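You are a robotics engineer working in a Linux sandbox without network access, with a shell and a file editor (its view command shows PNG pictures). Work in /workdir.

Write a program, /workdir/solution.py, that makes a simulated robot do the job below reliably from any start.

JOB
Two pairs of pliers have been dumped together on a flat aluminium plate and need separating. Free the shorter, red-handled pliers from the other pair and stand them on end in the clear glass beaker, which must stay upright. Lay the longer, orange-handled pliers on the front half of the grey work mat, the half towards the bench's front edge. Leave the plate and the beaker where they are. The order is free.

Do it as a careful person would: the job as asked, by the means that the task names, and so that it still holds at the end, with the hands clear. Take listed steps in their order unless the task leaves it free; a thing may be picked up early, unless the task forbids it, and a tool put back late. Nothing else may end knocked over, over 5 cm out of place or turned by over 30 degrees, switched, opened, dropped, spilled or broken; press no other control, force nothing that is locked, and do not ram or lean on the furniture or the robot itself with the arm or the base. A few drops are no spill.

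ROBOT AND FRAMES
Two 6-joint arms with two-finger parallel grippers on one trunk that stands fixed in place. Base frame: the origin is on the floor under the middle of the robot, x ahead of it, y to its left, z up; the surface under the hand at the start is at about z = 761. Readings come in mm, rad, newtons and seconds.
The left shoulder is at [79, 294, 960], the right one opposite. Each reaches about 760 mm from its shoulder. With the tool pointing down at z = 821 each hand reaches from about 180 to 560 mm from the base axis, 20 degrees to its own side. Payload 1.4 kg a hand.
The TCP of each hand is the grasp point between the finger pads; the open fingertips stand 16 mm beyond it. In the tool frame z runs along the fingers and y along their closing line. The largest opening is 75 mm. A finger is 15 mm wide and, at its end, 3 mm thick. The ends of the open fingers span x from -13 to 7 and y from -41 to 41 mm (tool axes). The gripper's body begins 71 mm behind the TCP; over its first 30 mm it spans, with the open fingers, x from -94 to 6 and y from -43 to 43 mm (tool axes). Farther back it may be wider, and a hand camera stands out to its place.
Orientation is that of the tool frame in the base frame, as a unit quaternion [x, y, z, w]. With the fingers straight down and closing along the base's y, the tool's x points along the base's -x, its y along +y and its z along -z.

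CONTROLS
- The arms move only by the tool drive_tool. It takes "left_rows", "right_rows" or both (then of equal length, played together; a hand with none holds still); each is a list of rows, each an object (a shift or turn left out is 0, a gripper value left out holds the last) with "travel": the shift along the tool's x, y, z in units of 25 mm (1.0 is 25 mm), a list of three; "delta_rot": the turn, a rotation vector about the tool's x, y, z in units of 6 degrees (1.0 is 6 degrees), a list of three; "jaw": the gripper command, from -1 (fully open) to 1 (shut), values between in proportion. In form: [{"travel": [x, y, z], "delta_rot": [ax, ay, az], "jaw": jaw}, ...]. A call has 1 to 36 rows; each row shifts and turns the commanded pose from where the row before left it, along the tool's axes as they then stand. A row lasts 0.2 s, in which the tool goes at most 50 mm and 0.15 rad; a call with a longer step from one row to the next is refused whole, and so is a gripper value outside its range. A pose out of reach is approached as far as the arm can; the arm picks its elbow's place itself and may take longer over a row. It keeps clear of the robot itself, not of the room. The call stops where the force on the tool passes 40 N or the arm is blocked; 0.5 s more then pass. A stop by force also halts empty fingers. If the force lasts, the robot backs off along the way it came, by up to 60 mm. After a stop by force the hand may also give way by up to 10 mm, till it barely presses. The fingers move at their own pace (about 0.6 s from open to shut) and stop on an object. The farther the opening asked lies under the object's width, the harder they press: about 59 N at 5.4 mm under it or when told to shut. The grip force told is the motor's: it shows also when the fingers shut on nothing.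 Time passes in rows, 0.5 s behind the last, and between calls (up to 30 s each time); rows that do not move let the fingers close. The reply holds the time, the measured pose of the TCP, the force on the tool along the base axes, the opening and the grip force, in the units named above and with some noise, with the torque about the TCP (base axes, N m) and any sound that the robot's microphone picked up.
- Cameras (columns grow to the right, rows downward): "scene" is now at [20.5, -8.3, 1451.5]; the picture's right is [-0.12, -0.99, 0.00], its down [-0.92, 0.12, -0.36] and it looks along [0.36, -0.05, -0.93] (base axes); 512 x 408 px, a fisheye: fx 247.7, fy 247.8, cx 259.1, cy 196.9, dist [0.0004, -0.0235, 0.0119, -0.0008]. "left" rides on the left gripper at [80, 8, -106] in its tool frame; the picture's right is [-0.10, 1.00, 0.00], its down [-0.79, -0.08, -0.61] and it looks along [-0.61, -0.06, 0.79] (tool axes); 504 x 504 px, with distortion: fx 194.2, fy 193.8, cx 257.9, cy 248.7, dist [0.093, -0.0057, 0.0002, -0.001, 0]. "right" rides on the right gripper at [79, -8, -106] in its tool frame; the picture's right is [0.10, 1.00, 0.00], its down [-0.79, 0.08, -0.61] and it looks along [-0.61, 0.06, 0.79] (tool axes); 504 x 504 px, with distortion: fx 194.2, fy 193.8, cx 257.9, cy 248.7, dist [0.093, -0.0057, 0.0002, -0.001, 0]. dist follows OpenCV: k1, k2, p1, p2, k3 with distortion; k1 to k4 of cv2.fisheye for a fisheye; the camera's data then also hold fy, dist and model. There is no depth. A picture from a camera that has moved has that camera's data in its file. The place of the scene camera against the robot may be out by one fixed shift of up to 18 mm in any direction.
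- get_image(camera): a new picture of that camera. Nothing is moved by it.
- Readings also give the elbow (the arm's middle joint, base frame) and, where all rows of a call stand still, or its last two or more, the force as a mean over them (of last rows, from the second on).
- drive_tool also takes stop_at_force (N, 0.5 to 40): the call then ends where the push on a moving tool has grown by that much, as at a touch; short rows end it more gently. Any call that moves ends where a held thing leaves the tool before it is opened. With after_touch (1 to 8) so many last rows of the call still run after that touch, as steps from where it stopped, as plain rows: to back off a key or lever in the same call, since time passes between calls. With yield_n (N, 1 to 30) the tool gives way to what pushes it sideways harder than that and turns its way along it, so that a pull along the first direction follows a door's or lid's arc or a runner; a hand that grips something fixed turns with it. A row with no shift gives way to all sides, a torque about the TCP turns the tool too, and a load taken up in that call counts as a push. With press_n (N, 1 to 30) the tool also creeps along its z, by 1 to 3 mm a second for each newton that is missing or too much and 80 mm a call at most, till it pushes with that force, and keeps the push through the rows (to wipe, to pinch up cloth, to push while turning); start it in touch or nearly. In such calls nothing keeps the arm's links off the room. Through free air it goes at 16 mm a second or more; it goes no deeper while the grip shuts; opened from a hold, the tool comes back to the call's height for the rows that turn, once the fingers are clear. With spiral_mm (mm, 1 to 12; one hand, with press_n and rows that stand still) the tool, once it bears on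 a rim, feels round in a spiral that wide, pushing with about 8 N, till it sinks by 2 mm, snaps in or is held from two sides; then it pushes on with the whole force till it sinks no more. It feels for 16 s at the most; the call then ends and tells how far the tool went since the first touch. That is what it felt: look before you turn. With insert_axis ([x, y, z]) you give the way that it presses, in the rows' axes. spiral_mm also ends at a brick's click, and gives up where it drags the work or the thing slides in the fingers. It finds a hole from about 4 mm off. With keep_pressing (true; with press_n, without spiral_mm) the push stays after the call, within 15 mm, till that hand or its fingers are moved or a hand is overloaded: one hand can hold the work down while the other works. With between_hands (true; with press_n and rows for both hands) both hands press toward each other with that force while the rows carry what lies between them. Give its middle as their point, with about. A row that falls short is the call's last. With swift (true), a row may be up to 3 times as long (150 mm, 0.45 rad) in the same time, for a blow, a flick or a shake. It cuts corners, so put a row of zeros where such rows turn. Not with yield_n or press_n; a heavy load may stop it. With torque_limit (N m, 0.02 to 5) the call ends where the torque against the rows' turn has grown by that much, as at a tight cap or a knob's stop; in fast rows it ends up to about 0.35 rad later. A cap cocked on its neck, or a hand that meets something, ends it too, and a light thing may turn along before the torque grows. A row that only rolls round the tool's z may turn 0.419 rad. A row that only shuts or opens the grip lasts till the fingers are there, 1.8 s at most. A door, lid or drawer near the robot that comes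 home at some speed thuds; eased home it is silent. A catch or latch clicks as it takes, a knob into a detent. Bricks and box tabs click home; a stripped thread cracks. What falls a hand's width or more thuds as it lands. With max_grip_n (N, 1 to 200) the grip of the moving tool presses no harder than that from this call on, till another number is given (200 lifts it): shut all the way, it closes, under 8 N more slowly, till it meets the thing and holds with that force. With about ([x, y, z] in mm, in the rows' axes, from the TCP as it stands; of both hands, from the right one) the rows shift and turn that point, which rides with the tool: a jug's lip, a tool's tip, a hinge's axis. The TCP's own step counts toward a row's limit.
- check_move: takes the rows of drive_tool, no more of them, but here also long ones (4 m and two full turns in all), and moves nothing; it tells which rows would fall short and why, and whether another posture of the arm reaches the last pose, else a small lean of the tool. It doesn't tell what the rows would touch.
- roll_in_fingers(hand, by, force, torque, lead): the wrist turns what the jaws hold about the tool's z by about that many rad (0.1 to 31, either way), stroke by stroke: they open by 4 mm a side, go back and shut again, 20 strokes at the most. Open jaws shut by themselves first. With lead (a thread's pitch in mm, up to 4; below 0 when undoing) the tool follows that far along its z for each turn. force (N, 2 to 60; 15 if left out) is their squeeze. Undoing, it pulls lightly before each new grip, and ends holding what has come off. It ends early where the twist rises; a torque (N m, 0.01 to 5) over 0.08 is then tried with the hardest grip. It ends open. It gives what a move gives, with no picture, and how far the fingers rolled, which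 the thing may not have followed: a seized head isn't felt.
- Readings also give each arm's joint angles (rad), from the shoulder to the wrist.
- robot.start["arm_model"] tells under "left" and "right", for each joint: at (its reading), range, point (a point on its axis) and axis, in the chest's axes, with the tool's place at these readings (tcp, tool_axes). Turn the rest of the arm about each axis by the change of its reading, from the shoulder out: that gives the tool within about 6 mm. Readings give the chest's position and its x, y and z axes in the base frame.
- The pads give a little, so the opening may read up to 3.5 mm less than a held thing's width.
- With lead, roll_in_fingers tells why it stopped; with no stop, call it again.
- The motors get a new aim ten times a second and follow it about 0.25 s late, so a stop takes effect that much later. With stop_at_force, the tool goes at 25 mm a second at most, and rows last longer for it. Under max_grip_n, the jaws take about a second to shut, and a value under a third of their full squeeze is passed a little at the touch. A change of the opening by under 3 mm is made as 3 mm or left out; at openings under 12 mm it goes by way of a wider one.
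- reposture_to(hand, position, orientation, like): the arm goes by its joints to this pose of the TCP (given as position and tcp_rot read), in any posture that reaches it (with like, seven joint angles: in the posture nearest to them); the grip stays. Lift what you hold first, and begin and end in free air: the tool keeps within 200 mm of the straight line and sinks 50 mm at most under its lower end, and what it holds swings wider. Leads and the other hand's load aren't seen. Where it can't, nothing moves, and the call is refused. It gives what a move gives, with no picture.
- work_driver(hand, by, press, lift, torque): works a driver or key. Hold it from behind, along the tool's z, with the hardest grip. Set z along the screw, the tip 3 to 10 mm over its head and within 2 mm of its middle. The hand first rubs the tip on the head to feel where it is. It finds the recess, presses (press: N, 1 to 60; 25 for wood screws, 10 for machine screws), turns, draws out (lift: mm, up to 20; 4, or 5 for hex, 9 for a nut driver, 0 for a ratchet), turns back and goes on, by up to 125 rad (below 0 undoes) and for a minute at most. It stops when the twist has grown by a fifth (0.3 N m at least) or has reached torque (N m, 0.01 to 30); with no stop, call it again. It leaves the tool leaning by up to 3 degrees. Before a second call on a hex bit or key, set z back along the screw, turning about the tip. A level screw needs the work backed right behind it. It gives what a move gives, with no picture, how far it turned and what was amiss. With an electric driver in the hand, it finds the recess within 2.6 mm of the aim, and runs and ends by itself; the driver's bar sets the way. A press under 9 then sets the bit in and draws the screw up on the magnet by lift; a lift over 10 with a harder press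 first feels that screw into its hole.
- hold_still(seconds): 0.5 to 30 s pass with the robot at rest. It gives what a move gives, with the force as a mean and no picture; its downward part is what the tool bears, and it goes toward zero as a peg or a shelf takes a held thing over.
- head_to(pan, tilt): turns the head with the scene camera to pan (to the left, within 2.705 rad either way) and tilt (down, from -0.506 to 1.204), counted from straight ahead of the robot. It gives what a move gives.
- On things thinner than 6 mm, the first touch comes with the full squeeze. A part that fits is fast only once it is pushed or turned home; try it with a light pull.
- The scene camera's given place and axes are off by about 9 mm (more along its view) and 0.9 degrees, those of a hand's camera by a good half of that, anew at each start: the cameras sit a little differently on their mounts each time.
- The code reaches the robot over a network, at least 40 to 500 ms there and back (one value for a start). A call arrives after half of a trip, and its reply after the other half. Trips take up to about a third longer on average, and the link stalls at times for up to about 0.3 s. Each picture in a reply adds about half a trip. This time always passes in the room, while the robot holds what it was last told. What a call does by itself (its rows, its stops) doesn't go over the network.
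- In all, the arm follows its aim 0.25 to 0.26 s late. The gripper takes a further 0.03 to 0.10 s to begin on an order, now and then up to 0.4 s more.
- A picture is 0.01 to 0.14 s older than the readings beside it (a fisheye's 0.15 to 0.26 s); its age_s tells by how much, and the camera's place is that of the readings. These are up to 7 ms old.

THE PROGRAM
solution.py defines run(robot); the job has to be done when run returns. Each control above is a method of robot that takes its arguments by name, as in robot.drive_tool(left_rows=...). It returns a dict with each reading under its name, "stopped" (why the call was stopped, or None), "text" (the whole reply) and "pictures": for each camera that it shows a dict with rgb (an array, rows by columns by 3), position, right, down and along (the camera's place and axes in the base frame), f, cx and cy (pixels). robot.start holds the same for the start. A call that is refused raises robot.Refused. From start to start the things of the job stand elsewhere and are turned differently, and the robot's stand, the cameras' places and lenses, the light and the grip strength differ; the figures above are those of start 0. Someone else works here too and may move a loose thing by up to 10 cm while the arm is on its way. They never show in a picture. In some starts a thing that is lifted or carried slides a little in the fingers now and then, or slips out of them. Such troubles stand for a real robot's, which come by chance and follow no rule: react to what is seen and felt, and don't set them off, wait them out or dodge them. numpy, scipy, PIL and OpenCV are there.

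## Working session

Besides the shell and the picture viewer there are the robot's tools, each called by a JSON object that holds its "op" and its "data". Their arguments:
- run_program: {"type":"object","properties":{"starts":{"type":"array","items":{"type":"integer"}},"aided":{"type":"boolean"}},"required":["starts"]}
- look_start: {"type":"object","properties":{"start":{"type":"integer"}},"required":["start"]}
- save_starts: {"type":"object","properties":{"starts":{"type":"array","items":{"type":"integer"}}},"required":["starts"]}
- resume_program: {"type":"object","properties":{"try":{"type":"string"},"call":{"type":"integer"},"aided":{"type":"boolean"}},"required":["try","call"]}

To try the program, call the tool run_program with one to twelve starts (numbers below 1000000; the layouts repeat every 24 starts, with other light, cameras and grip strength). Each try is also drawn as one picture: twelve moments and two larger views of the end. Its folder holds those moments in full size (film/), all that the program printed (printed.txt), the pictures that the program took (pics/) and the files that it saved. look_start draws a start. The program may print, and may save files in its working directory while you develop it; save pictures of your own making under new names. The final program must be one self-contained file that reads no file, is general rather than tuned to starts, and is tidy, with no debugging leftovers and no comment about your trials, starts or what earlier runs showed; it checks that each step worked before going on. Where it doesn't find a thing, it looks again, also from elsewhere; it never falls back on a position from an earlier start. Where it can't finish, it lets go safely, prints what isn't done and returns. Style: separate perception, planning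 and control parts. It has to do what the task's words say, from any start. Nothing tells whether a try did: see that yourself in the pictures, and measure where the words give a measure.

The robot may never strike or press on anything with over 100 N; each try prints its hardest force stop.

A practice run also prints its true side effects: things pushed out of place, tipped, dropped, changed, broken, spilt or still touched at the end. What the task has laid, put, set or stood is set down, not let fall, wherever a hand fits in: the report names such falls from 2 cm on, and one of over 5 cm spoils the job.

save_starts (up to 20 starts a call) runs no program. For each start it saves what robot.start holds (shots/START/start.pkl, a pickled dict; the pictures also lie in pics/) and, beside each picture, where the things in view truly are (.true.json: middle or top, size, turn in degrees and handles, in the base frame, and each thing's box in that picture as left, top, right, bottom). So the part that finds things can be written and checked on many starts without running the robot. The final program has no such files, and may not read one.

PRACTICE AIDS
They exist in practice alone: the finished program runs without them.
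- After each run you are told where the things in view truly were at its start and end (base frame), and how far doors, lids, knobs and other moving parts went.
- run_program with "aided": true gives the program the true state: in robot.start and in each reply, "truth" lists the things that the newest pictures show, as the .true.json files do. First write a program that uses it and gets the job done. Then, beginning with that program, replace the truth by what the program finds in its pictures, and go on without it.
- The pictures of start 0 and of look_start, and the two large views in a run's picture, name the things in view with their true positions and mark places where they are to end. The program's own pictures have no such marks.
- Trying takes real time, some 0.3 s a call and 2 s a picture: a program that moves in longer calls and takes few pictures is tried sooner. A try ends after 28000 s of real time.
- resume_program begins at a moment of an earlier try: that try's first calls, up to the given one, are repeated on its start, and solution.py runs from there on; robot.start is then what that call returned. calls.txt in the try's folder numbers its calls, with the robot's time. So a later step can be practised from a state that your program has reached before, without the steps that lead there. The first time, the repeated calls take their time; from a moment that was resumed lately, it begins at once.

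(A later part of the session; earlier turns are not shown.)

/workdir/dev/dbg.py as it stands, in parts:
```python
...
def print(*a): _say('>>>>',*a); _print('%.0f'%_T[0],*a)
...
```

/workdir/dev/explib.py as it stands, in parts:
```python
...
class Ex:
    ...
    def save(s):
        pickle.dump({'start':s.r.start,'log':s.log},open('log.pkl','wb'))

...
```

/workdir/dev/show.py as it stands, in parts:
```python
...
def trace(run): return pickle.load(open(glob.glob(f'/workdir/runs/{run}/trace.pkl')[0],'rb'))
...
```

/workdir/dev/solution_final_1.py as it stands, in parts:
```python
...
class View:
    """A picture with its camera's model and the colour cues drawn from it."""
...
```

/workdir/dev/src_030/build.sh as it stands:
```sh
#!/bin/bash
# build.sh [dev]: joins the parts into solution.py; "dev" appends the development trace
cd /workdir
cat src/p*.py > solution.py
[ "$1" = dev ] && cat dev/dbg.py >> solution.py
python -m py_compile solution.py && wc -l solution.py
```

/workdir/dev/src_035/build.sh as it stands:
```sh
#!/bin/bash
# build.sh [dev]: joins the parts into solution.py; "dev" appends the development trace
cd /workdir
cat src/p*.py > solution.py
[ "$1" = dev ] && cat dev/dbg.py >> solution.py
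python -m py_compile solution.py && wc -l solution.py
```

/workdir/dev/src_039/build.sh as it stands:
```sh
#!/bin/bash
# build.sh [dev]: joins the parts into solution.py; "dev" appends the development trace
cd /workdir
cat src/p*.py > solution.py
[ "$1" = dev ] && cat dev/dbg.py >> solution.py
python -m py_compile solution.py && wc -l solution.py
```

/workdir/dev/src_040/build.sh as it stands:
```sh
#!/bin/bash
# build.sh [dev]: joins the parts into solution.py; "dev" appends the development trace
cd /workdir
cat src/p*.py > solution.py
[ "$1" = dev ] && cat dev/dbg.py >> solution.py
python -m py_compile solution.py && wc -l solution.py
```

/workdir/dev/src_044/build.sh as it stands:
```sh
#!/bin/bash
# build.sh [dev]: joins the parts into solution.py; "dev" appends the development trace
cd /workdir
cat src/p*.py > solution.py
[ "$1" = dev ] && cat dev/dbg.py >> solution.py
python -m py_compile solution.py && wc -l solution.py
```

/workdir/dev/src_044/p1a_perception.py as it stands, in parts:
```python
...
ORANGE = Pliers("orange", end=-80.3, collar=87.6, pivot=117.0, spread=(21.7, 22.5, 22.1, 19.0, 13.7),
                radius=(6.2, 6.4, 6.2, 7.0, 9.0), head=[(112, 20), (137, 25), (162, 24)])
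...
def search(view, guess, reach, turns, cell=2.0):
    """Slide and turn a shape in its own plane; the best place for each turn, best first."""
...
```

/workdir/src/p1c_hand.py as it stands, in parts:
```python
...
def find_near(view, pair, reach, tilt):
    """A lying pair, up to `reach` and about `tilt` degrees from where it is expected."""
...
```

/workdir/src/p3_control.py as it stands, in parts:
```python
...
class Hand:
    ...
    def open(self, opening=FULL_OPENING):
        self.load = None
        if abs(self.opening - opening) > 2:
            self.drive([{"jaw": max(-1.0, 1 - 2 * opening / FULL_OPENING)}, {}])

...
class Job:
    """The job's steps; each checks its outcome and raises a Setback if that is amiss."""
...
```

View /workdir/runs/046_start113/film.png

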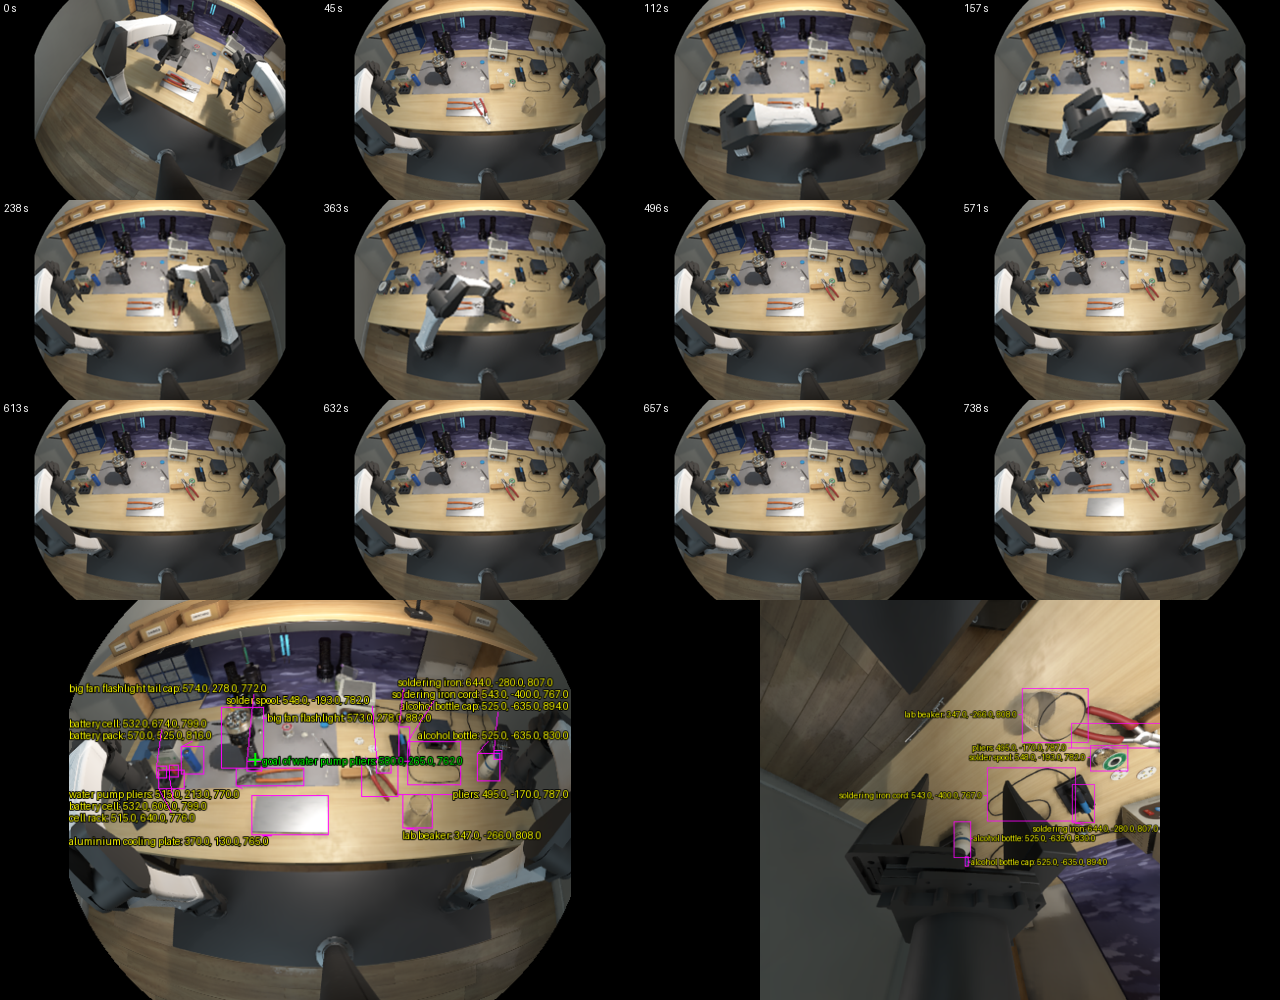

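```bash
cd /workdir && src/build.sh && echo "FEW=10" >> solution.py && cat dev/dbg.py >> solution.py && python -m py_compile solution.py
```

```text
1801 solution.py
```

{"op": "run_program", "data": {"starts": [109,113]}}

```text
start 109: the program ran to its end; ended at 445 s after 297 calls; force stops 0; side effects: none; picture: runs/047_start109/film.png
truly, at the start (base frame, mm): pliers middle [370.0, 85.0, 789.0], turned -91.0 degrees; beaker top [358.0, -253.0, 765.0], turned 32.0 degrees; water pump pliers middle [370.0, 79.0, 777.0], turned -90.0 degrees; grey work mat top [580.0, 215.0, 762.0], turned -90.0 degrees; lab beaker middle [356.0, -254.0, 808.0], turned 32.0 degrees; nail brush middle [510.0, -135.0, 778.0], turned -85.0 degrees; aluminium cooling plate middle [370.0, 80.0, 765.0], turned -90.0 degrees; solder spool middle [541.0, -246.0, 782.0], turned -60.0 degrees; big fan flashlight button middle [540.0, 238.0, 910.0], slid to -0.0 (shut 0.0, open 1.0); big fan flashlight middle [573.0, 228.0, 882.0], turned 73.0 degrees; cotton swab middle [592.0, -144.0, 763.0], turned 4.0 degrees; cotton swab middle [596.0, -122.0, 763.0], turned -3.0 degrees; soldering iron middle [644.0, -330.0, 807.0], turned 0.0 degrees; led board middle [600.0, -35.0, 764.0], turned -90.0 degrees; led board middle [640.0, -220.0, 762.0], turned -10.0 degrees; fine tweezers arm middle [634.0, -54.0, 765.0], turned to -0.0 degrees (shut 0.0, open 2.0)
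truly, at the end (base frame, mm): pliers middle [372.0, -256.0, 850.0], turned 176.0 degrees; beaker top [358.0, -253.0, 765.0], turned 32.0 degrees; water pump pliers middle [518.0, 138.0, 770.0], turned -87.0 degrees; grey work mat top [580.0, 215.0, 762.0], turned -90.0 degrees; lab beaker middle [357.0, -254.0, 808.0], turned 32.0 degrees; big fan flashlight middle [573.0, 228.0, 882.0], turned 73.0 degrees; battery pack middle [570.0, 475.0, 816.0], turned 60.0 degrees; battery cell middle [532.0, 556.0, 799.0], turned -90.0 degrees; soldering iron cord middle [543.0, -450.0, 767.0]; alcohol bottle cap middle [525.0, -685.0, 894.0], turned -80.0 degrees; cell rack middle [515.0, 590.0, 776.0], turned -90.0 degrees; solder spool middle [541.0, -246.0, 782.0], turned -60.0 degrees; battery cell middle [532.0, 624.0, 799.0], turned -20.0 degrees; aluminium cooling plate middle [371.0, 80.0, 765.0], turned -90.0 degrees; alcohol bottle middle [525.0, -685.0, 830.0], turned -80.0 degrees; soldering iron middle [644.0, -330.0, 807.0], turned 0.0 degrees
truly, parts that move: big fan flashlight button slides from 0 (shut) to 1 (open) mm: -0 at the start, -0 to -0 on the way, -0 at the end; fine tweezers arm turns from 0 (shut) to 2 (open) degrees: -0 at the start, -0 to -0 on the way, -0 at the end; big fan flashlight cooling fan turns from 0 (shut) to 360 (open) degrees: -0 at the start, -0 to -0 on the way, -0 at the end; charger lid turns from 0 (shut) to 105 (open) degrees: -0 at the start, -0 to -0 on the way, -0 at the end; charger go key slides from 0 (shut) to 2 (open) mm: -0 at the start, -0 to -0 on the way, -0 at the end; solder station heat dial turns from -120 (shut) to 120 (open) degrees: -120 at the start, -120 to -120 on the way, -120 at the end
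34 Setback: the red pliers have slipped out of the fingers.
80 Setback: the fingers did not shut on the red pliers alone.
126 Setback: the fingers did not shut on the red pliers alone.
181 Setback: the fingers did not shut on the red pliers alone.
209 Setback: no hand has a useful grip on the red pliers.
T 444

start 113: the program ran to its end; ended at 172 s after 112 calls; force stops 0; side effects: none; picture: runs/047_start113/film.png
truly, at the start (base frame, mm): pliers middle [370.0, 135.0, 789.0], turned -91.0 degrees; water pump pliers middle [370.0, 129.0, 777.0], turned -90.0 degrees; grey work mat top [580.0, 265.0, 762.0], turned -90.0 degrees; aluminium cooling plate middle [370.0, 130.0, 765.0], turned -90.0 degrees; lab beaker middle [347.0, -266.0, 808.0], turned -26.0 degrees; big fan flashlight button middle [540.0, 288.0, 910.0], slid to -0.0 (shut 0.0, open 1.0); big fan flashlight middle [573.0, 278.0, 882.0], turned 73.0 degrees; nail brush middle [510.0, -85.0, 778.0], turned -85.0 degrees; solder spool middle [541.0, -196.0, 782.0], turned -60.0 degrees; big fan flashlight tail cap middle [574.0, 278.0, 772.0], turned 73.0 degrees; cotton swab middle [545.0, 5.0, 764.0], turned -10.0 degrees; cotton swab middle [592.0, -94.0, 763.0], turned 4.0 degrees; cotton swab middle [596.0, -72.0, 763.0], turned -3.0 degrees; led board middle [600.0, 15.0, 764.0], turned -90.0 degrees; soldering iron middle [644.0, -280.0, 807.0], turned 0.0 degrees; led board middle [640.0, -170.0, 762.0], turned -10.0 degrees
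truly, at the end (base frame, mm): pliers middle [358.0, -258.0, 850.0], turned -122.0 degrees; water pump pliers middle [515.0, 213.0, 770.0], turned 93.0 degrees; grey work mat top [580.0, 265.0, 762.0], turned -90.0 degrees; lab beaker middle [349.0, -268.0, 808.0], turned -27.0 degrees; big fan flashlight middle [573.0, 278.0, 882.0], turned 73.0 degrees; alcohol bottle cap middle [525.0, -635.0, 894.0], turned -80.0 degrees; soldering iron cord middle [543.0, -400.0, 767.0]; battery pack middle [570.0, 525.0, 816.0], turned 60.0 degrees; battery cell middle [532.0, 606.0, 799.0], turned -90.0 degrees; alcohol bottle middle [525.0, -635.0, 830.0], turned -80.0 degrees; aluminium cooling plate middle [370.0, 130.0, 765.0], turned -90.0 degrees; cell rack middle [515.0, 640.0, 776.0], turned -90.0 degrees; solder spool middle [541.0, -196.0, 782.0], turned -60.0 degrees; battery cell middle [532.0, 674.0, 799.0], turned -20.0 degrees; big fan flashlight tail cap middle [574.0, 278.0, 772.0], turned 73.0 degrees; soldering iron middle [644.0, -280.0, 807.0], turned 0.0 degrees
truly, parts that move: big fan flashlight button slides from 0 (shut) to 1 (open) mm: -0 at the start, -0 to -0 on the way, -0 at the end; fine tweezers arm turns from 0 (shut) to 2 (open) degrees: -0 at the start, -0 to -0 on the way, -0 at the end; solder station heat dial turns from -120 (shut) to 120 (open) degrees: -120 at the start, -120 to -120 on the way, -120 at the end; big fan flashlight cooling fan turns from 0 (shut) to 360 (open) degrees: -0 at the start, -0 to -0 on the way, -0 at the end
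T 172
```

```bash
cd /workdir && cat > dev/mont.py <<'EOF'
import sys
from PIL import Image, ImageDraw
cols,size=int(sys.argv[1]),int(sys.argv[2]); box=eval(sys.argv[3]); fs=sys.argv[4:]
h=int(size*(box[3]-box[1])/(box[2]-box[0]))
M=Image.new('RGB',(cols*size,h*((len(fs)+cols-1)//cols)))
for i,f in enumerate(fs):
    im=Image.open(f).convert('RGB').crop(box).resize((size,h),Image.LANCZOS)
    ImageDraw.Draw(im).text((4,4),f.split('/')[-1],fill='yellow'); M.paste(im,(i%cols*size,i//cols*h))
M.save('/workdir/dev/a.png')
EOF
P=runs/046_start109/pics; python dev/mont.py 4 350 "(100,60,420,420)" $P/025_left.png $P/033_left.png $P/038_left.png $P/043_left.png; grep -E "shut|held|rim|move|>>>>|sweep" runs/047_start113/trace.txt | sed -E 's/ +/ /g' | sed -n 7,34p | cut -c1-170
```

```text
 27.2 move to [361.3 138.7 806.9] left [-0.4 -0.2 -0. ] 0.5deg lag [-0.6 0.7 0.7]
 31.6 move to [362. 140.3 800.6] left [ 0.9 0.1 -0.4] 0.3deg lag [ 1.8 -0. 0.7]
 37.7 shut 64.5 fingers 4 [ 3.3 0.1 -5.3]
 46.8 #8 held 48/64 change [-0.4 -0.5 0.1] [-1.8 0.9 -0.1] grip at [ 7.5 0.7 11.6] splay -0.2
 57.3 sweep left [ 343.3 -181.8 1019. ] lag [ -3.8 10. -15.6] 3.7deg
 58.7 move to [ 334.4 -228.9 1013.4] left [ 0.3 -2.4 -0.2] 0.2deg lag [ -3.5 7.6 -15.8]
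 58.7 #9 held 59/64 change [-1.3 -0.4 0.5] [ 0.6 5.5 -3.5] grip at [ 7.6 0.3 11.9] splay -0.1
 58.7 #9 rim 29/29 [ -4. 24.8 -13.2] [0. 1.3 0.4]
 61.9 move to [ 336.3 -239.9 990.6] left [-0.6 0.9 -3.4] 0.6deg lag [ -5.1 6.2 -28.2]
 61.9 #10 held 61/64 change [ 0. 0. -0.1] [-0.2 -0.1 -0.1] grip at [ 7.6 0.2 12. ] splay -0.1
 61.9 #10 rim 51/54 [ 3.3 -3.3 -0.2] [0. 1.4 1.6]
 66.1 move to [ 341.5 -279.3 988.9] left [-0. -0.5 -0.9] 0.2deg lag [-2.9 9.2 -9.7]
 67.7 move to [ 341.5 -279.3 950.9] left [-1.2 -0.3 0.5] 0.4deg lag [-4.1 8.9 -9.2]
 67.7 #11 held 60/64 change [-0. -0. -0.] [ 0.1 -0. 0. ] grip at [ 7.7 0.3 12. ] splay -0.0
 67.7 #11 rim 47/50 [-1.8 -1.2 2.6] [ 0. -0.2 -0.1]
 69.3 move to [ 341.5 -279.3 923.8] left [-0.4 0.1 -2. ] 0.2deg lag [ -3.1 9.4 -12.4]
 69.3 #12 held 61/63 change [ 0.1 0. -0.1] [ 0.1 -0.1 -0.2] grip at [ 7.6 0.2 12.1] splay -0.0
 73.2 move to [ 341.6 -279.2 896.9] left [-0.2 -0.4 -1.1] 0.5deg lag [ -4. 8.6 -10.6]
 81.3 #13 held 56/63 change [ 0. 0.1 -0.1] [ 0. -0.2 -0.2] grip at [ 7.7 0.1 12.1] splay -0.1
 84.8 move to [ 341.2 -228.4 911.6] left [-0.1 -4. -5.9] 0.3deg lag [-1. -1. -6.2]
 86.5 move to [ 341.1 -232.4 955.8] left [ 0.1 1.7 -4.8] 0.3deg lag [ -0.9 0.7 -11. ]
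 94.2 sweep left [ 258.6 410.7 1034.5] lag [ 2.4 -0.1 -0.3] 0.5deg
 95.3 #14 SCENE plate [360.7 105.1] rim [ 343.3 -291.1] stands True {'orange': [362, 148, 776, -87, 0, 94]}
108.3 sweep left [379.2 128.4 886. ] lag [1.8 2.5 4.2] 1.0deg
112.4 move to [363.5 101.4 830. ] left [ 0.9 -0.8 -0.9] 0.3deg lag [-1.8 0.6 0.7]
115.8 move to [363.5 101.8 808. ] left [-0.9 0.3 -1. ] 0.2deg lag [0.3 0.3 3. ]
117.2 move to [363.5 101.8 797. ] left [0.4 0.7 1.2] 0.1deg lag [ 1.8 -0.6 4.7]
121.3 move to [363.5 101.8 793.1] left [-0.6 0.1 -0.6] 0.3deg lag [-1.6 0.9 0.5]
```

View /workdir/dev/a.png

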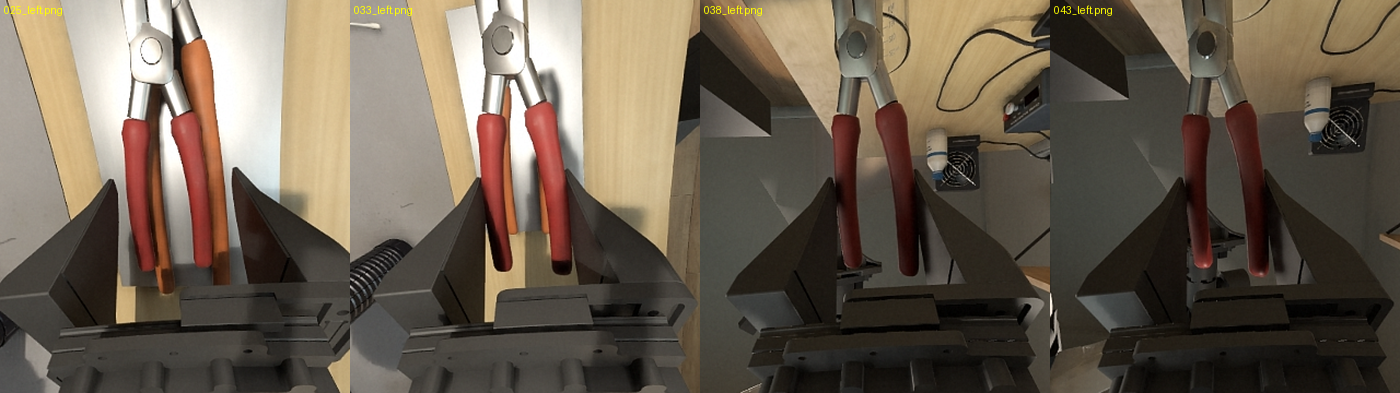

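```bash
cd /workdir && cat > dev/slips.py <<'EOF'
import glob,re,sys,collections
import numpy as np
num=lambda s:[float(x) for x in re.findall(r'-?\d+\.?\d*',s)]
carries=collections.Counter(); out=[]
for f in sorted(glob.glob('/workdir/runs/0[2-4]*/trace.txt')):
    L=[re.sub(' +',' ',l) for l in open(f)]
    kind=None; stage=None; ts=0
    for i,l in enumerate(L):
        m=re.search(r'PICK (\w+)',l)
        if m: kind=m.group(1)
        if re.match(r' ?[\d.]+ shut',l): ts=num(l)[0]; stage='lift'; last=None
        if 'STAND' in l: stage='stand-travel'; carries['stand']+=1
        if 'LAY' in l: stage='lay-travel'; carries['lay '+kind]+=1
        if ' sweep' in l and stage in('stand-travel','lay-travel'): stage=stage.split('-')[0]; n=0
        if ' held' in l and 'FAILED' not in l:
            ch=num(l.split('change')[1].split('grip')[0]); g=num(l.split('grip at')[1])[:3]
            if last is not None and np.linalg.norm(np.subtract(g,last))>3: out.append((f.split('/')[-2],kind,stage,'slide %.0fs'%(num(l)[0]-ts),np.subtract(g,last).round(0).tolist(),np.round(ch[3:]).tolist()))
            last=g
        if 'slipped out' in l: out.append((f.split('/')[-2],kind,stage,'OUT %.0fs'%(num(l)[0]-ts),last))
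print(carries)
print(collections.Counter((o[1],o[2],o[3][:3]) for o in out))
for o in out:
    if o[1]=='red' and o[2]!='lift': print(*o)
EOF
python dev/slips.py
```

```text
Traceback (most recent call last):
  File "/workdir/dev/slips.py", line 16, in <module>
    ch=num(l.split('change')[1].split('grip')[0]); g=num(l.split('grip at')[1])[:3]
           ~~~~~~~~~~~~~~~~~^^^
IndexError: list index out of range
```

```bash
cd /workdir && sed -i "s/if ' held' in l and 'FAILED' not in l:/if ' held' in l and 'FAILED' not in l and 'grip at' in l and 'change' in l:/" dev/slips.py && python dev/slips.py | cut -c1-260 | head -50
```

```text
Counter({'stand': 125, 'lay orange': 125, 'lay red': 29})
Counter({('red', 'lift', 'OUT'): 39, ('orange', 'lift', 'OUT'): 29, ('orange', 'lay', 'sli'): 17, ('red', 'stand', 'sli'): 8, ('orange', 'lay-travel', 'OUT'): 6, ('red', 'lift', 'sli'): 4, ('red', 'stand-travel', 'OUT'): 3, ('red', 'lay', 'sli'): 3, ('red', 'l
020_start0 red stand slide 16s [-3.0, 0.0, 0.0] [1.0, 4.0, -1.0]
020_start15 red stand-travel OUT 11s [6.6, -0.3, 14.9]
020_start23 red stand-travel OUT 7s [7.9, -0.0, 11.7]
021_start24 red lay-travel OUT 7s None
022_start36 red stand slide 19s [-4.0, -1.0, 0.0] [1.0, -1.0, -5.0]
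022_start39 red stand slide 18s [0.0, -0.0, 3.0] [0.0, -2.0, -2.0]
022_start44 red stand OUT 20s [7.7, 0.1, 11.1]
023_start32 red lay slide 15s [-1.0, -0.0, 5.0] [-0.0, -0.0, 0.0]
023_start32 red stand-travel OUT 10s [9.2, 1.3, 13.3]
027_start27 red stand slide 17s [0.0, 0.0, 3.0] [-0.0, -0.0, -1.0]
032_start69 red lay slide 15s [1.0, -2.0, 6.0] [-1.0, -3.0, 0.0]
035_start30 red lay-travel OUT 14s [91.6, -4.6, 15.2]
035_start30 red lay slide 6s [-1.0, -1.0, -8.0] [0.0, -8.0, -0.0]
035_start30 red lay OUT 53s [96.6, -0.3, 4.6]
035_start55 red lay OUT 16s [15.1, 0.5, 10.9]
039_start74 red stand slide 43s [0.0, -3.0, 4.0] [-1.0, -3.0, -7.0]
039_start78 red stand slide 37s [1.0, -0.0, 4.0] [-0.0, -5.0, -0.0]
040_start89 red stand OUT 42s [8.3, -0.7, 12.0]
044_start74 red stand slide 17s [-3.0, -1.0, -1.0] [-1.0, 3.0, -8.0]
047_start109 red stand slide 11s [3.0, 0.0, 4.0] [0.0, 0.0, -1.0]
```

```bash
cd /workdir && sed -n 18,27p runs/046_start109/calls.txt | paste - - - - - && cat > solution.py <<'EOF'
def run(robot):
    s=robot.start
    print({k:s[k] for k in s if k.startswith('left') and ('grip' in k or 'position' in k or 'force' in k)})
    for i in range(3):
        r=robot.hold_still(seconds=2)
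        print(r['time'],r['left_gripper_width'],r['left_gripper_force'])
EOF
python - <<'EOF'
import sys,json,numpy as np
from PIL import Image
src=open('/workdir/dev/solution_final_1.py').read(); exec(src)
def pic(n):
    p='/workdir/runs/046_start109/pics/%s'%n
    d=json.load(open(p+'.json')); d['rgb']=np.array(Image.open(p+'.png').convert('RGB')); return d
v0=View(pic('000_left')); print(json.load(open('/workdir/runs/046_start109/pics/033_left.json')).keys())
EOF
grep -E " shut| squeeze" runs/044*/trace.txt | sed -E 's/ +/ /g; s/fingers.*//; s/runs.//; s/.trace.txt//' | paste - - - - | head -12
```

```text
18 29.9 s drive_tool	19 30.7 s drive_tool	20 31.5 s drive_tool	21 31.6 s get_image	22 32.9 s drive_tool
23 33.7 s drive_tool	24 35.1 s drive_tool	25 37.1 s drive_tool	26 39.5 s drive_tool	27 39.6 s get_image
dict_keys(['position', 'right', 'down', 'along', 'f', 'cx', 'cy', 'fy', 'dist', 'model', 'age_s'])
044_start44: 34.4 shut 53.8 	044_start44: 71.5 squeeze 53.8 	044_start44:135.9 shut 55.1 	044_start44:188.9 shut 54.3 
044_start44:241.6 shut 55.1 	044_start59: 43.1 shut 53.2 	044_start59:162.0 shut 25.2 	044_start59:235.1 shut 53.6 
044_start59:279.1 shut 53.6 	044_start59:313.8 squeeze 54.0 	044_start59:391.6 shut 51.2 	044_start59:446.6 shut 57.2 
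044_start59:501.1 shut 52.2 	044_start74: 37.1 shut 53.5 	044_start74: 68.9 squeeze 53.2 	044_start74:130.1 shut 52.6 
044_start86: 34.4 shut 53.5 	044_start86: 65.6 squeeze 53.7 	044_start86:129.4 shut 55.1 	044_start88: 34.4 shut 52.8 
044_start88: 62.3 squeeze 52.4 	044_start88:114.9 shut 55.1 	044_start89: 32.3 shut 54.1 	044_start89: 62.6 squeeze 53.1 
044_start89:115.5 shut 52.8 	044_start89:158.3 shut 53.1 	044_start91: 33.1 shut 52.4 	044_start91: 61.5 squeeze 52.8 
044_start91:112.3 shut 52.4 	044_start93: 30.0 shut 53.6 	044_start93: 54.7 squeeze 53.6 	044_start93:134.0 shut 48.2 
044_start93:187.7 shut 52.2 			
```

{"op": "resume_program", "data": {"try": "046_start109", "call": 36}}

```text
start 109: the program ran to its end; ended at 64 s after 3 calls; force stops 0; side effects: pliers is still touched; pliers/arm is still touched; picture: runs/048_start109/film.png
truly, at the start (base frame, mm): pliers middle [370.0, 85.0, 789.0], turned -91.0 degrees; beaker top [358.0, -253.0, 765.0], turned 32.0 degrees; water pump pliers middle [370.0, 79.0, 777.0], turned -90.0 degrees; grey work mat top [580.0, 215.0, 762.0], turned -90.0 degrees; lab beaker middle [356.0, -254.0, 808.0], turned 32.0 degrees; nail brush middle [510.0, -135.0, 778.0], turned -85.0 degrees; aluminium cooling plate middle [370.0, 80.0, 765.0], turned -90.0 degrees; solder spool middle [541.0, -246.0, 782.0], turned -60.0 degrees; big fan flashlight button middle [540.0, 238.0, 910.0], slid to -0.0 (shut 0.0, open 1.0); big fan flashlight middle [573.0, 228.0, 882.0], turned 73.0 degrees; cotton swab middle [592.0, -144.0, 763.0], turned 4.0 degrees; cotton swab middle [596.0, -122.0, 763.0], turned -3.0 degrees; soldering iron middle [644.0, -330.0, 807.0], turned 0.0 degrees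; led board middle [600.0, -35.0, 764.0], turned -90.0 degrees; led board middle [640.0, -220.0, 762.0], turned -10.0 degrees; fine tweezers arm middle [634.0, -54.0, 765.0], turned to -0.0 degrees (shut 0.0, open 2.0)
truly, at the end (base frame, mm): pliers middle [373.0, -231.0, 977.0], turned -125.0 degrees; beaker top [358.0, -253.0, 765.0], turned 32.0 degrees; water pump pliers middle [372.0, 79.0, 777.0], turned -91.0 degrees; grey work mat top [580.0, 215.0, 762.0], turned -90.0 degrees; lab beaker middle [356.0, -254.0, 808.0], turned 32.0 degrees; nail brush middle [510.0, -135.0, 778.0], turned -85.0 degrees; solder spool middle [541.0, -246.0, 782.0], turned -60.0 degrees; soldering iron middle [644.0, -330.0, 807.0], turned 0.0 degrees; cotton swab middle [592.0, -144.0, 763.0], turned 4.0 degrees; led board middle [640.0, -220.0, 762.0], turned -10.0 degrees; soldering iron cord middle [543.0, -450.0, 767.0]; soldering iron stand middle [640.0, -330.0, 788.0], turned -90.0 degrees; led board middle [600.0, -35.0, 764.0], turned -90.0 degrees; aluminium cooling plate middle [370.0, 80.0, 765.0], turned -90.0 degrees; led board middle [680.0, -170.0, 762.0], turned -50.0 degrees; alcohol bottle cap middle [525.0, -685.0, 894.0], turned -80.0 degrees
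truly, parts that move: big fan flashlight button slides from 0 (shut) to 1 (open) mm: -0 at the start, -0 to -0 on the way, -0 at the end; fine tweezers arm turns from 0 (shut) to 2 (open) degrees: -0 at the start, -0 to -0 on the way, -0 at the end
{'left_position': [360.5, -234.5, 1027.9], 'left_wrist_force': [-6.7, 9.2, -4.6], 'left_gripper_width': 50.6, 'left_gripper_force': 57.7}
58.5 50.6 58.1
61.0 50.6 58.5
63.6 50.6 58.5
```

```bash
cd /workdir; cat > solution.py <<'EOF'
def run(robot):
    s=robot.start
    print(s['left_gripper_width'])
    for i in range(8):
        r=robot.drive_tool(left_rows=[{"travel":[0,0,-0.3]}]*2)
        print(r['time'],r['left_position'][2],r['left_gripper_width'],end=' | ')
    robot.get_image(camera='left')
EOF
grep -h -E " shut" -B12 runs/0[34]*/trace.txt | sed -E 's/ +/ /g' | awk '/PICK red/{k="red"} /PICK orange/{k="orange"} /near/{n=$0} / shut/{split(n,a,"["); print $3, a[2], a[3]}' | awk '$4>782 && $4<795 {printf "%d\n",$1}' | sort -n | uniq -c | paste -s
```

```text
      9 0	      4 24	      5 25	      1 26	      3 51	     12 52	     31 53	     24 54	      1 55	      3 63	      3 64	      1 65	      4 66	      1 67
```

{"op": "resume_program", "data": {"try": "046_start109", "call": 24}}

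```text
start 109: the program ran to its end; ended at 43 s after 9 calls; force stops 0; side effects: pliers is still touched; pliers/arm is still touched; picture: runs/049_start109/film.png
truly, at the start (base frame, mm): pliers middle [370.0, 85.0, 789.0], turned -91.0 degrees; beaker top [358.0, -253.0, 765.0], turned 32.0 degrees; water pump pliers middle [370.0, 79.0, 777.0], turned -90.0 degrees; grey work mat top [580.0, 215.0, 762.0], turned -90.0 degrees; lab beaker middle [356.0, -254.0, 808.0], turned 32.0 degrees; nail brush middle [510.0, -135.0, 778.0], turned -85.0 degrees; aluminium cooling plate middle [370.0, 80.0, 765.0], turned -90.0 degrees; solder spool middle [541.0, -246.0, 782.0], turned -60.0 degrees; big fan flashlight button middle [540.0, 238.0, 910.0], slid to -0.0 (shut 0.0, open 1.0); big fan flashlight middle [573.0, 228.0, 882.0], turned 73.0 degrees; cotton swab middle [592.0, -144.0, 763.0], turned 4.0 degrees; cotton swab middle [596.0, -122.0, 763.0], turned -3.0 degrees; soldering iron middle [644.0, -330.0, 807.0], turned 0.0 degrees; led board middle [600.0, -35.0, 764.0], turned -90.0 degrees; led board middle [640.0, -220.0, 762.0], turned -10.0 degrees; fine tweezers arm middle [634.0, -54.0, 765.0], turned to -0.0 degrees (shut 0.0, open 2.0)
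truly, at the end (base frame, mm): pliers middle [335.0, 133.0, 884.0], turned -90.0 degrees; water pump pliers middle [372.0, 79.0, 777.0], turned -91.0 degrees; grey work mat top [580.0, 215.0, 762.0], turned -90.0 degrees; aluminium cooling plate middle [370.0, 80.0, 765.0], turned -90.0 degrees; big fan flashlight button middle [540.0, 238.0, 910.0], slid to -0.0 (shut 0.0, open 1.0); big fan flashlight middle [573.0, 228.0, 882.0], turned 73.0 degrees; big fan flashlight tail cap middle [574.0, 228.0, 772.0], turned 73.0 degrees; lab beaker middle [356.0, -254.0, 808.0], turned 32.0 degrees; cotton swab middle [545.0, -45.0, 764.0], turned -10.0 degrees; led board middle [600.0, -35.0, 764.0], turned -90.0 degrees; nail brush middle [510.0, -135.0, 778.0], turned -85.0 degrees; fine tweezers arm middle [634.0, -54.0, 765.0], turned to -0.0 degrees (shut 0.0, open 2.0); fine tweezers middle [643.0, -49.0, 763.0], turned 28.0 degrees; battery pack middle [570.0, 475.0, 816.0], turned 60.0 degrees; soldering iron cord middle [543.0, -450.0, 767.0]; solder spool middle [723.0, 109.0, 783.0], turned -113.0 degrees
truly, parts that move: big fan flashlight button slides from 0 (shut) to 1 (open) mm: -0 at the start, -0 to -0 on the way, -0 at the end; fine tweezers arm turns from 0 (shut) to 2 (open) degrees: -0 at the start, -0 to -0 on the way, -0 at the end
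53.6
36.1 806.3 53.5 | 37.1 820.1 53.5 | 38.1 832.3 53.5 | 39.1 844.8 53.5 | 40.1 854.6 53.5 | 41.1 869.6 53.5 | 42.1 883.0 52.5 | 43.1 896.1 52.6 |
```

```bash
cd /workdir && cat > solution.py <<'EOF'
import numpy as np
from scipy.spatial.transform import Rotation as R
def run(robot):
    s=robot.start
    print(s['left_gripper_width'],s['left_position'])
    robot.get_image(camera='left'); robot.get_image(camera='scene')
    d=R.from_quat(s['left_tcp_rot']).inv().apply([0,0,-1.0])
    for i in range(8):
        r=robot.drive_tool(left_rows=[{"travel":(d*0.3).tolist()}])
        print(r['time'],r['left_position'][2],r['left_gripper_width'],end=' | ')
    robot.get_image(camera='left')
EOF
```

```text
(no output)
```

{"op": "resume_program", "data": {"try": "046_start109", "call": 41}}

```text
start 109: the program ran to its end; ended at 69 s after 11 calls; force stops 0; side effects: pliers is still touched; pliers/arm is still touched; picture: runs/050_start109/film.png
truly, at the start (base frame, mm): pliers middle [370.0, 85.0, 789.0], turned -91.0 degrees; beaker top [358.0, -253.0, 765.0], turned 32.0 degrees; water pump pliers middle [370.0, 79.0, 777.0], turned -90.0 degrees; grey work mat top [580.0, 215.0, 762.0], turned -90.0 degrees; lab beaker middle [356.0, -254.0, 808.0], turned 32.0 degrees; nail brush middle [510.0, -135.0, 778.0], turned -85.0 degrees; aluminium cooling plate middle [370.0, 80.0, 765.0], turned -90.0 degrees; solder spool middle [541.0, -246.0, 782.0], turned -60.0 degrees; big fan flashlight button middle [540.0, 238.0, 910.0], slid to -0.0 (shut 0.0, open 1.0); big fan flashlight middle [573.0, 228.0, 882.0], turned 73.0 degrees; cotton swab middle [592.0, -144.0, 763.0], turned 4.0 degrees; cotton swab middle [596.0, -122.0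, 763.0], turned -3.0 degrees; soldering iron middle [644.0, -330.0, 807.0], turned 0.0 degrees; led board middle [600.0, -35.0, 764.0], turned -90.0 degrees; led board middle [640.0, -220.0, 762.0], turned -10.0 degrees; fine tweezers arm middle [634.0, -54.0, 765.0], turned to -0.0 degrees (shut 0.0, open 2.0)
truly, at the end (base frame, mm): pliers middle [364.0, -164.0, 901.0], turned 100.0 degrees; water pump pliers middle [372.0, 79.0, 777.0], turned -91.0 degrees; lab beaker middle [356.0, -254.0, 808.0], turned 32.0 degrees; nail brush middle [510.0, -135.0, 778.0], turned -85.0 degrees; solder spool middle [541.0, -246.0, 782.0], turned -60.0 degrees; cotton swab middle [592.0, -144.0, 763.0], turned 4.0 degrees; aluminium cooling plate middle [370.0, 80.0, 765.0], turned -90.0 degrees; led board middle [640.0, -220.0, 762.0], turned -10.0 degrees; soldering iron middle [644.0, -330.0, 807.0], turned 0.0 degrees; soldering iron stand middle [640.0, -330.0, 788.0], turned -90.0 degrees; led board middle [680.0, -170.0, 762.0], turned -50.0 degrees; soldering iron cord middle [543.0, -450.0, 767.0]; alcohol bottle cap middle [525.0, -685.0, 894.0], turned -80.0 degrees; alcohol bottle middle [525.0, -685.0, 830.0], turned -80.0 degrees; hot plate power switch middle [780.0, -209.0, 807.0], turned to -12.0 degrees (shut -12.0, open 12.0); hot plate plus key middle [784.0, -188.0, 804.0], slid to -0.0 (shut 0.0, open 2.0)
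truly, parts that move: big fan flashlight button slides from 0 (shut) to 1 (open) mm: -0 at the start, -0 to -0 on the way, -0 at the end; fine tweezers arm turns from 0 (shut) to 2 (open) degrees: -0 at the start, -0 to -0 on the way, -0 at the end; solder station heat dial turns from -120 (shut) to 120 (open) degrees: -120 at the start, -120 to -120 on the way, -120 at the end; hot plate power switch turns from -12 (shut) to 12 (open) degrees: -12 at the start, -12 to -12 on the way, -12 at the end; hot plate plus key slides from 0 (shut) to 2 (open) mm: -0 at the start, -0 to -0 on the way, -0 at the end
50.6 [351.9, -177.7, 991.2]
62.8 990.3 50.6 | 63.6 982.9 50.6 | 64.4 973.6 50.6 | 65.2 968.7 50.6 | 66.0 965.4 50.6 | 66.8 957.5 50.6 | 67.6 952.6 50.6 | 68.4 949.6 50.6 |
```

```bash
cd /workdir && P=runs/050_start109/pics; ls $P | grep png | tr '\n' ' '; python dev/mont.py 4 380 "(0,0,504,408)" runs/046_start109/pics/043_left.png $(ls $P/*.png | grep -v /000_) ; python - <<'EOF'
import json
for n in ('033','038','043'):
    d=json.load(open('/workdir/runs/046_start109/pics/%s_left.json'%n)); print(n,d['position'],d['along'])
EOF
```

```text
054_left.png 055_scene.png 065_left.png 033 [326.3, 81.2, 1036.9] [0.2305, 0.25, -0.9403]
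038 [361.1, -59.1, 1018.4] [-0.069, -0.9976, 0.004]
043 [379.8, -75.1, 997.9] [-0.183, -0.9653, 0.1864]
```

View /workdir/dev/a.png

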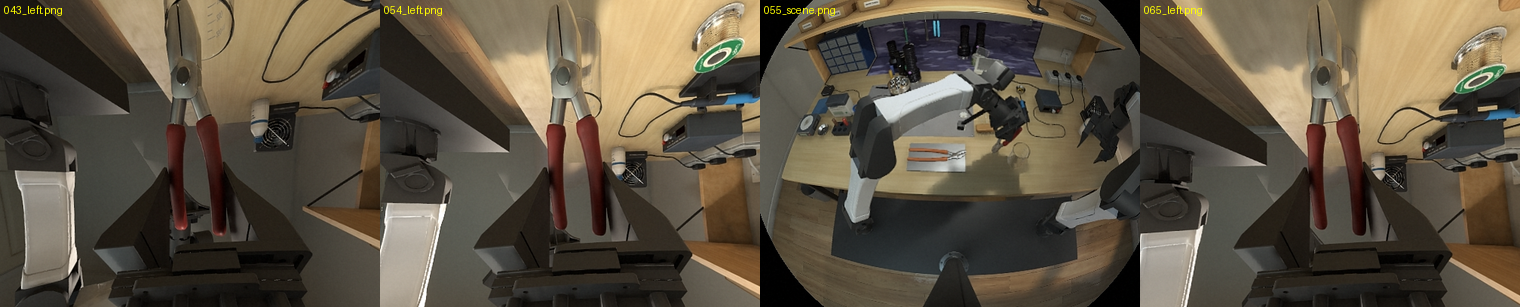

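```bash
cd /workdir && P=runs/046_start113/pics; ls $P | grep png | grep -v ^000 | head -75 | sed 's/.png//; s/_left/L/; s/_right/R/; s/_scene/S/' | tr '\n' ' '; python dev/mont.py 4 360 "(150,110,390,260)" $(ls $P/*_scene.png | grep -v /000_ | head -12)
```

```text
005S 008L 011L 015L 017L 025L 030S 036L 040L 044L 050S 054L 057L 065L 072L 079L 111S 114R 117R 122R 126R 141S 145R 150R 155R 159R 169R 173R 175R 181R 183R 196R 209S 211R 213R 217R 223S 226L 228L 232L 238L 253L 258S 261R 264R 267R 273R 279R 295S 297R 299R 304R 310R 316R 332S 334R 337S 339S 341R 344S 346R 349S 351S 353R 356S 358S 360S 362S 364S 366S 368S 370S 372S 374S 376S 
```

View /workdir/dev/a.png

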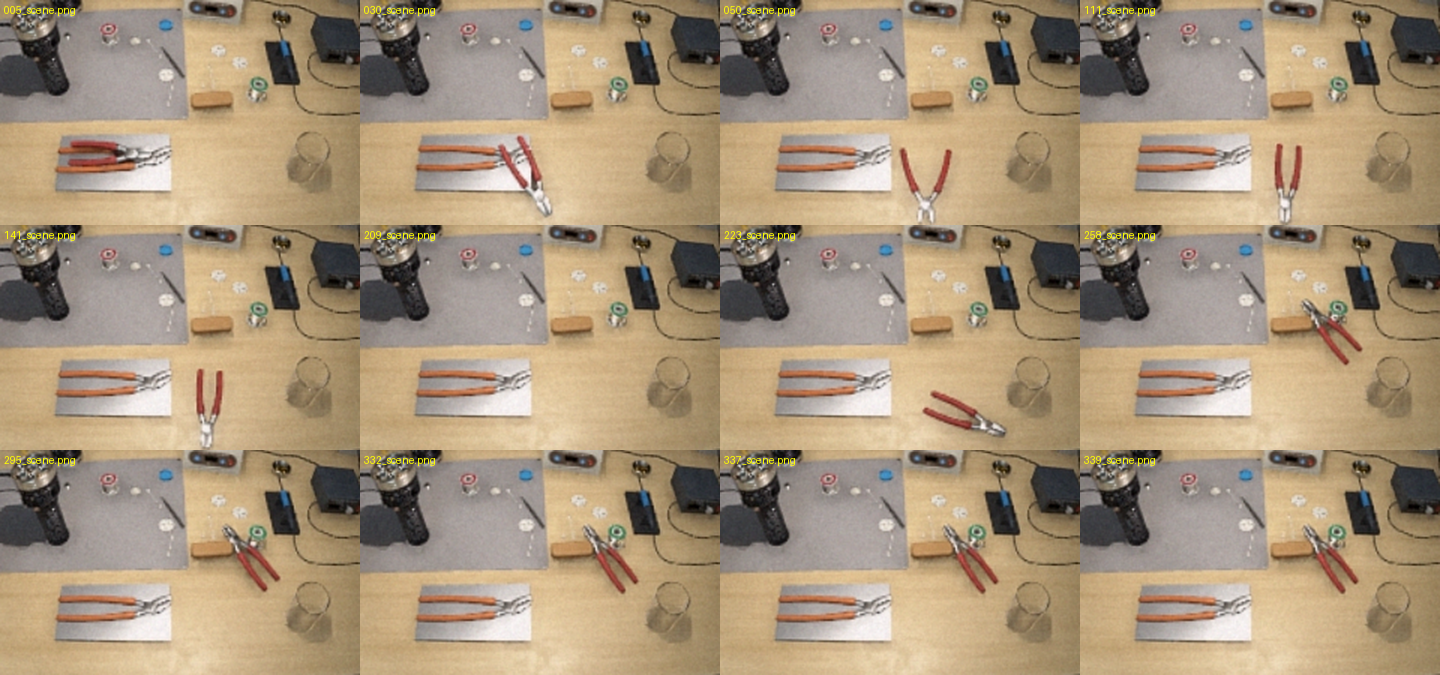

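```bash
cd /workdir
cp -r src dev/src_046; python - <<'EOF'
import os
pics=sorted(f for f in os.listdir('runs/046_start113/pics') if f.endswith('png') and not f.startswith('000'))
calls=[l.split() for l in open('runs/046_start113/calls.txt') if 'get_image' in l]
for p,c in zip(pics,calls):
    if p[:3] in('223','253','258','295'): print(p,c)
EOF
P=runs/046_start113/pics; python dev/mont.py 5 300 "(80,30,440,400)" $P/253_left.png $P/261_right.png $P/267_right.png $P/279_right.png $P/316_right.png
```

```text
223_scene.png ['194', '326.8', 's', 'get_image']
253_left.png ['222', '365.1', 's', 'get_image']
258_scene.png ['226', '382.4', 's', 'get_image']
295_scene.png ['261', '439.2', 's', 'get_image']
```

View /workdir/dev/a.png

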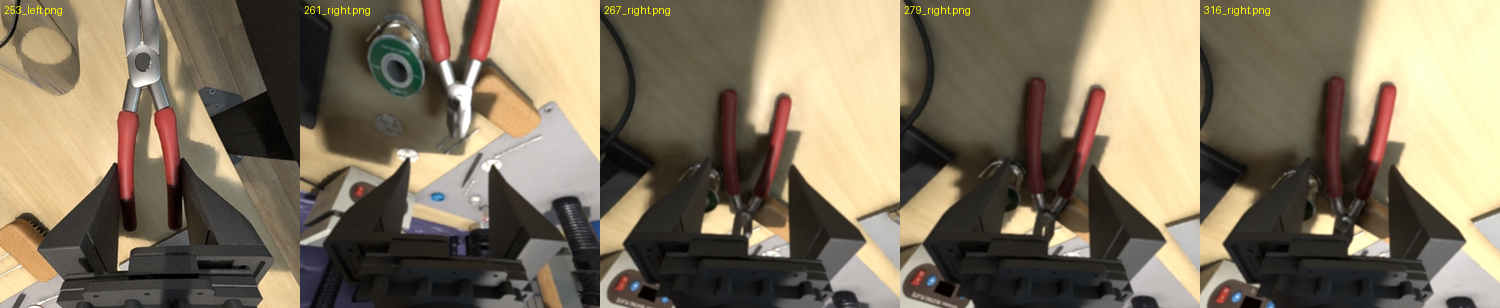

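```bash
cd /workdir && src/build.sh && cat >> solution.py <<'EOF'
FEW=2
_next=Job.next_pair
Job.next_pair=lambda j,a:(lambda p:None if p is ORANGE and not j.holder else p)(_next(j,a))
EOF
cat dev/dbg.py >> solution.py
```

```text
1801 solution.py
```

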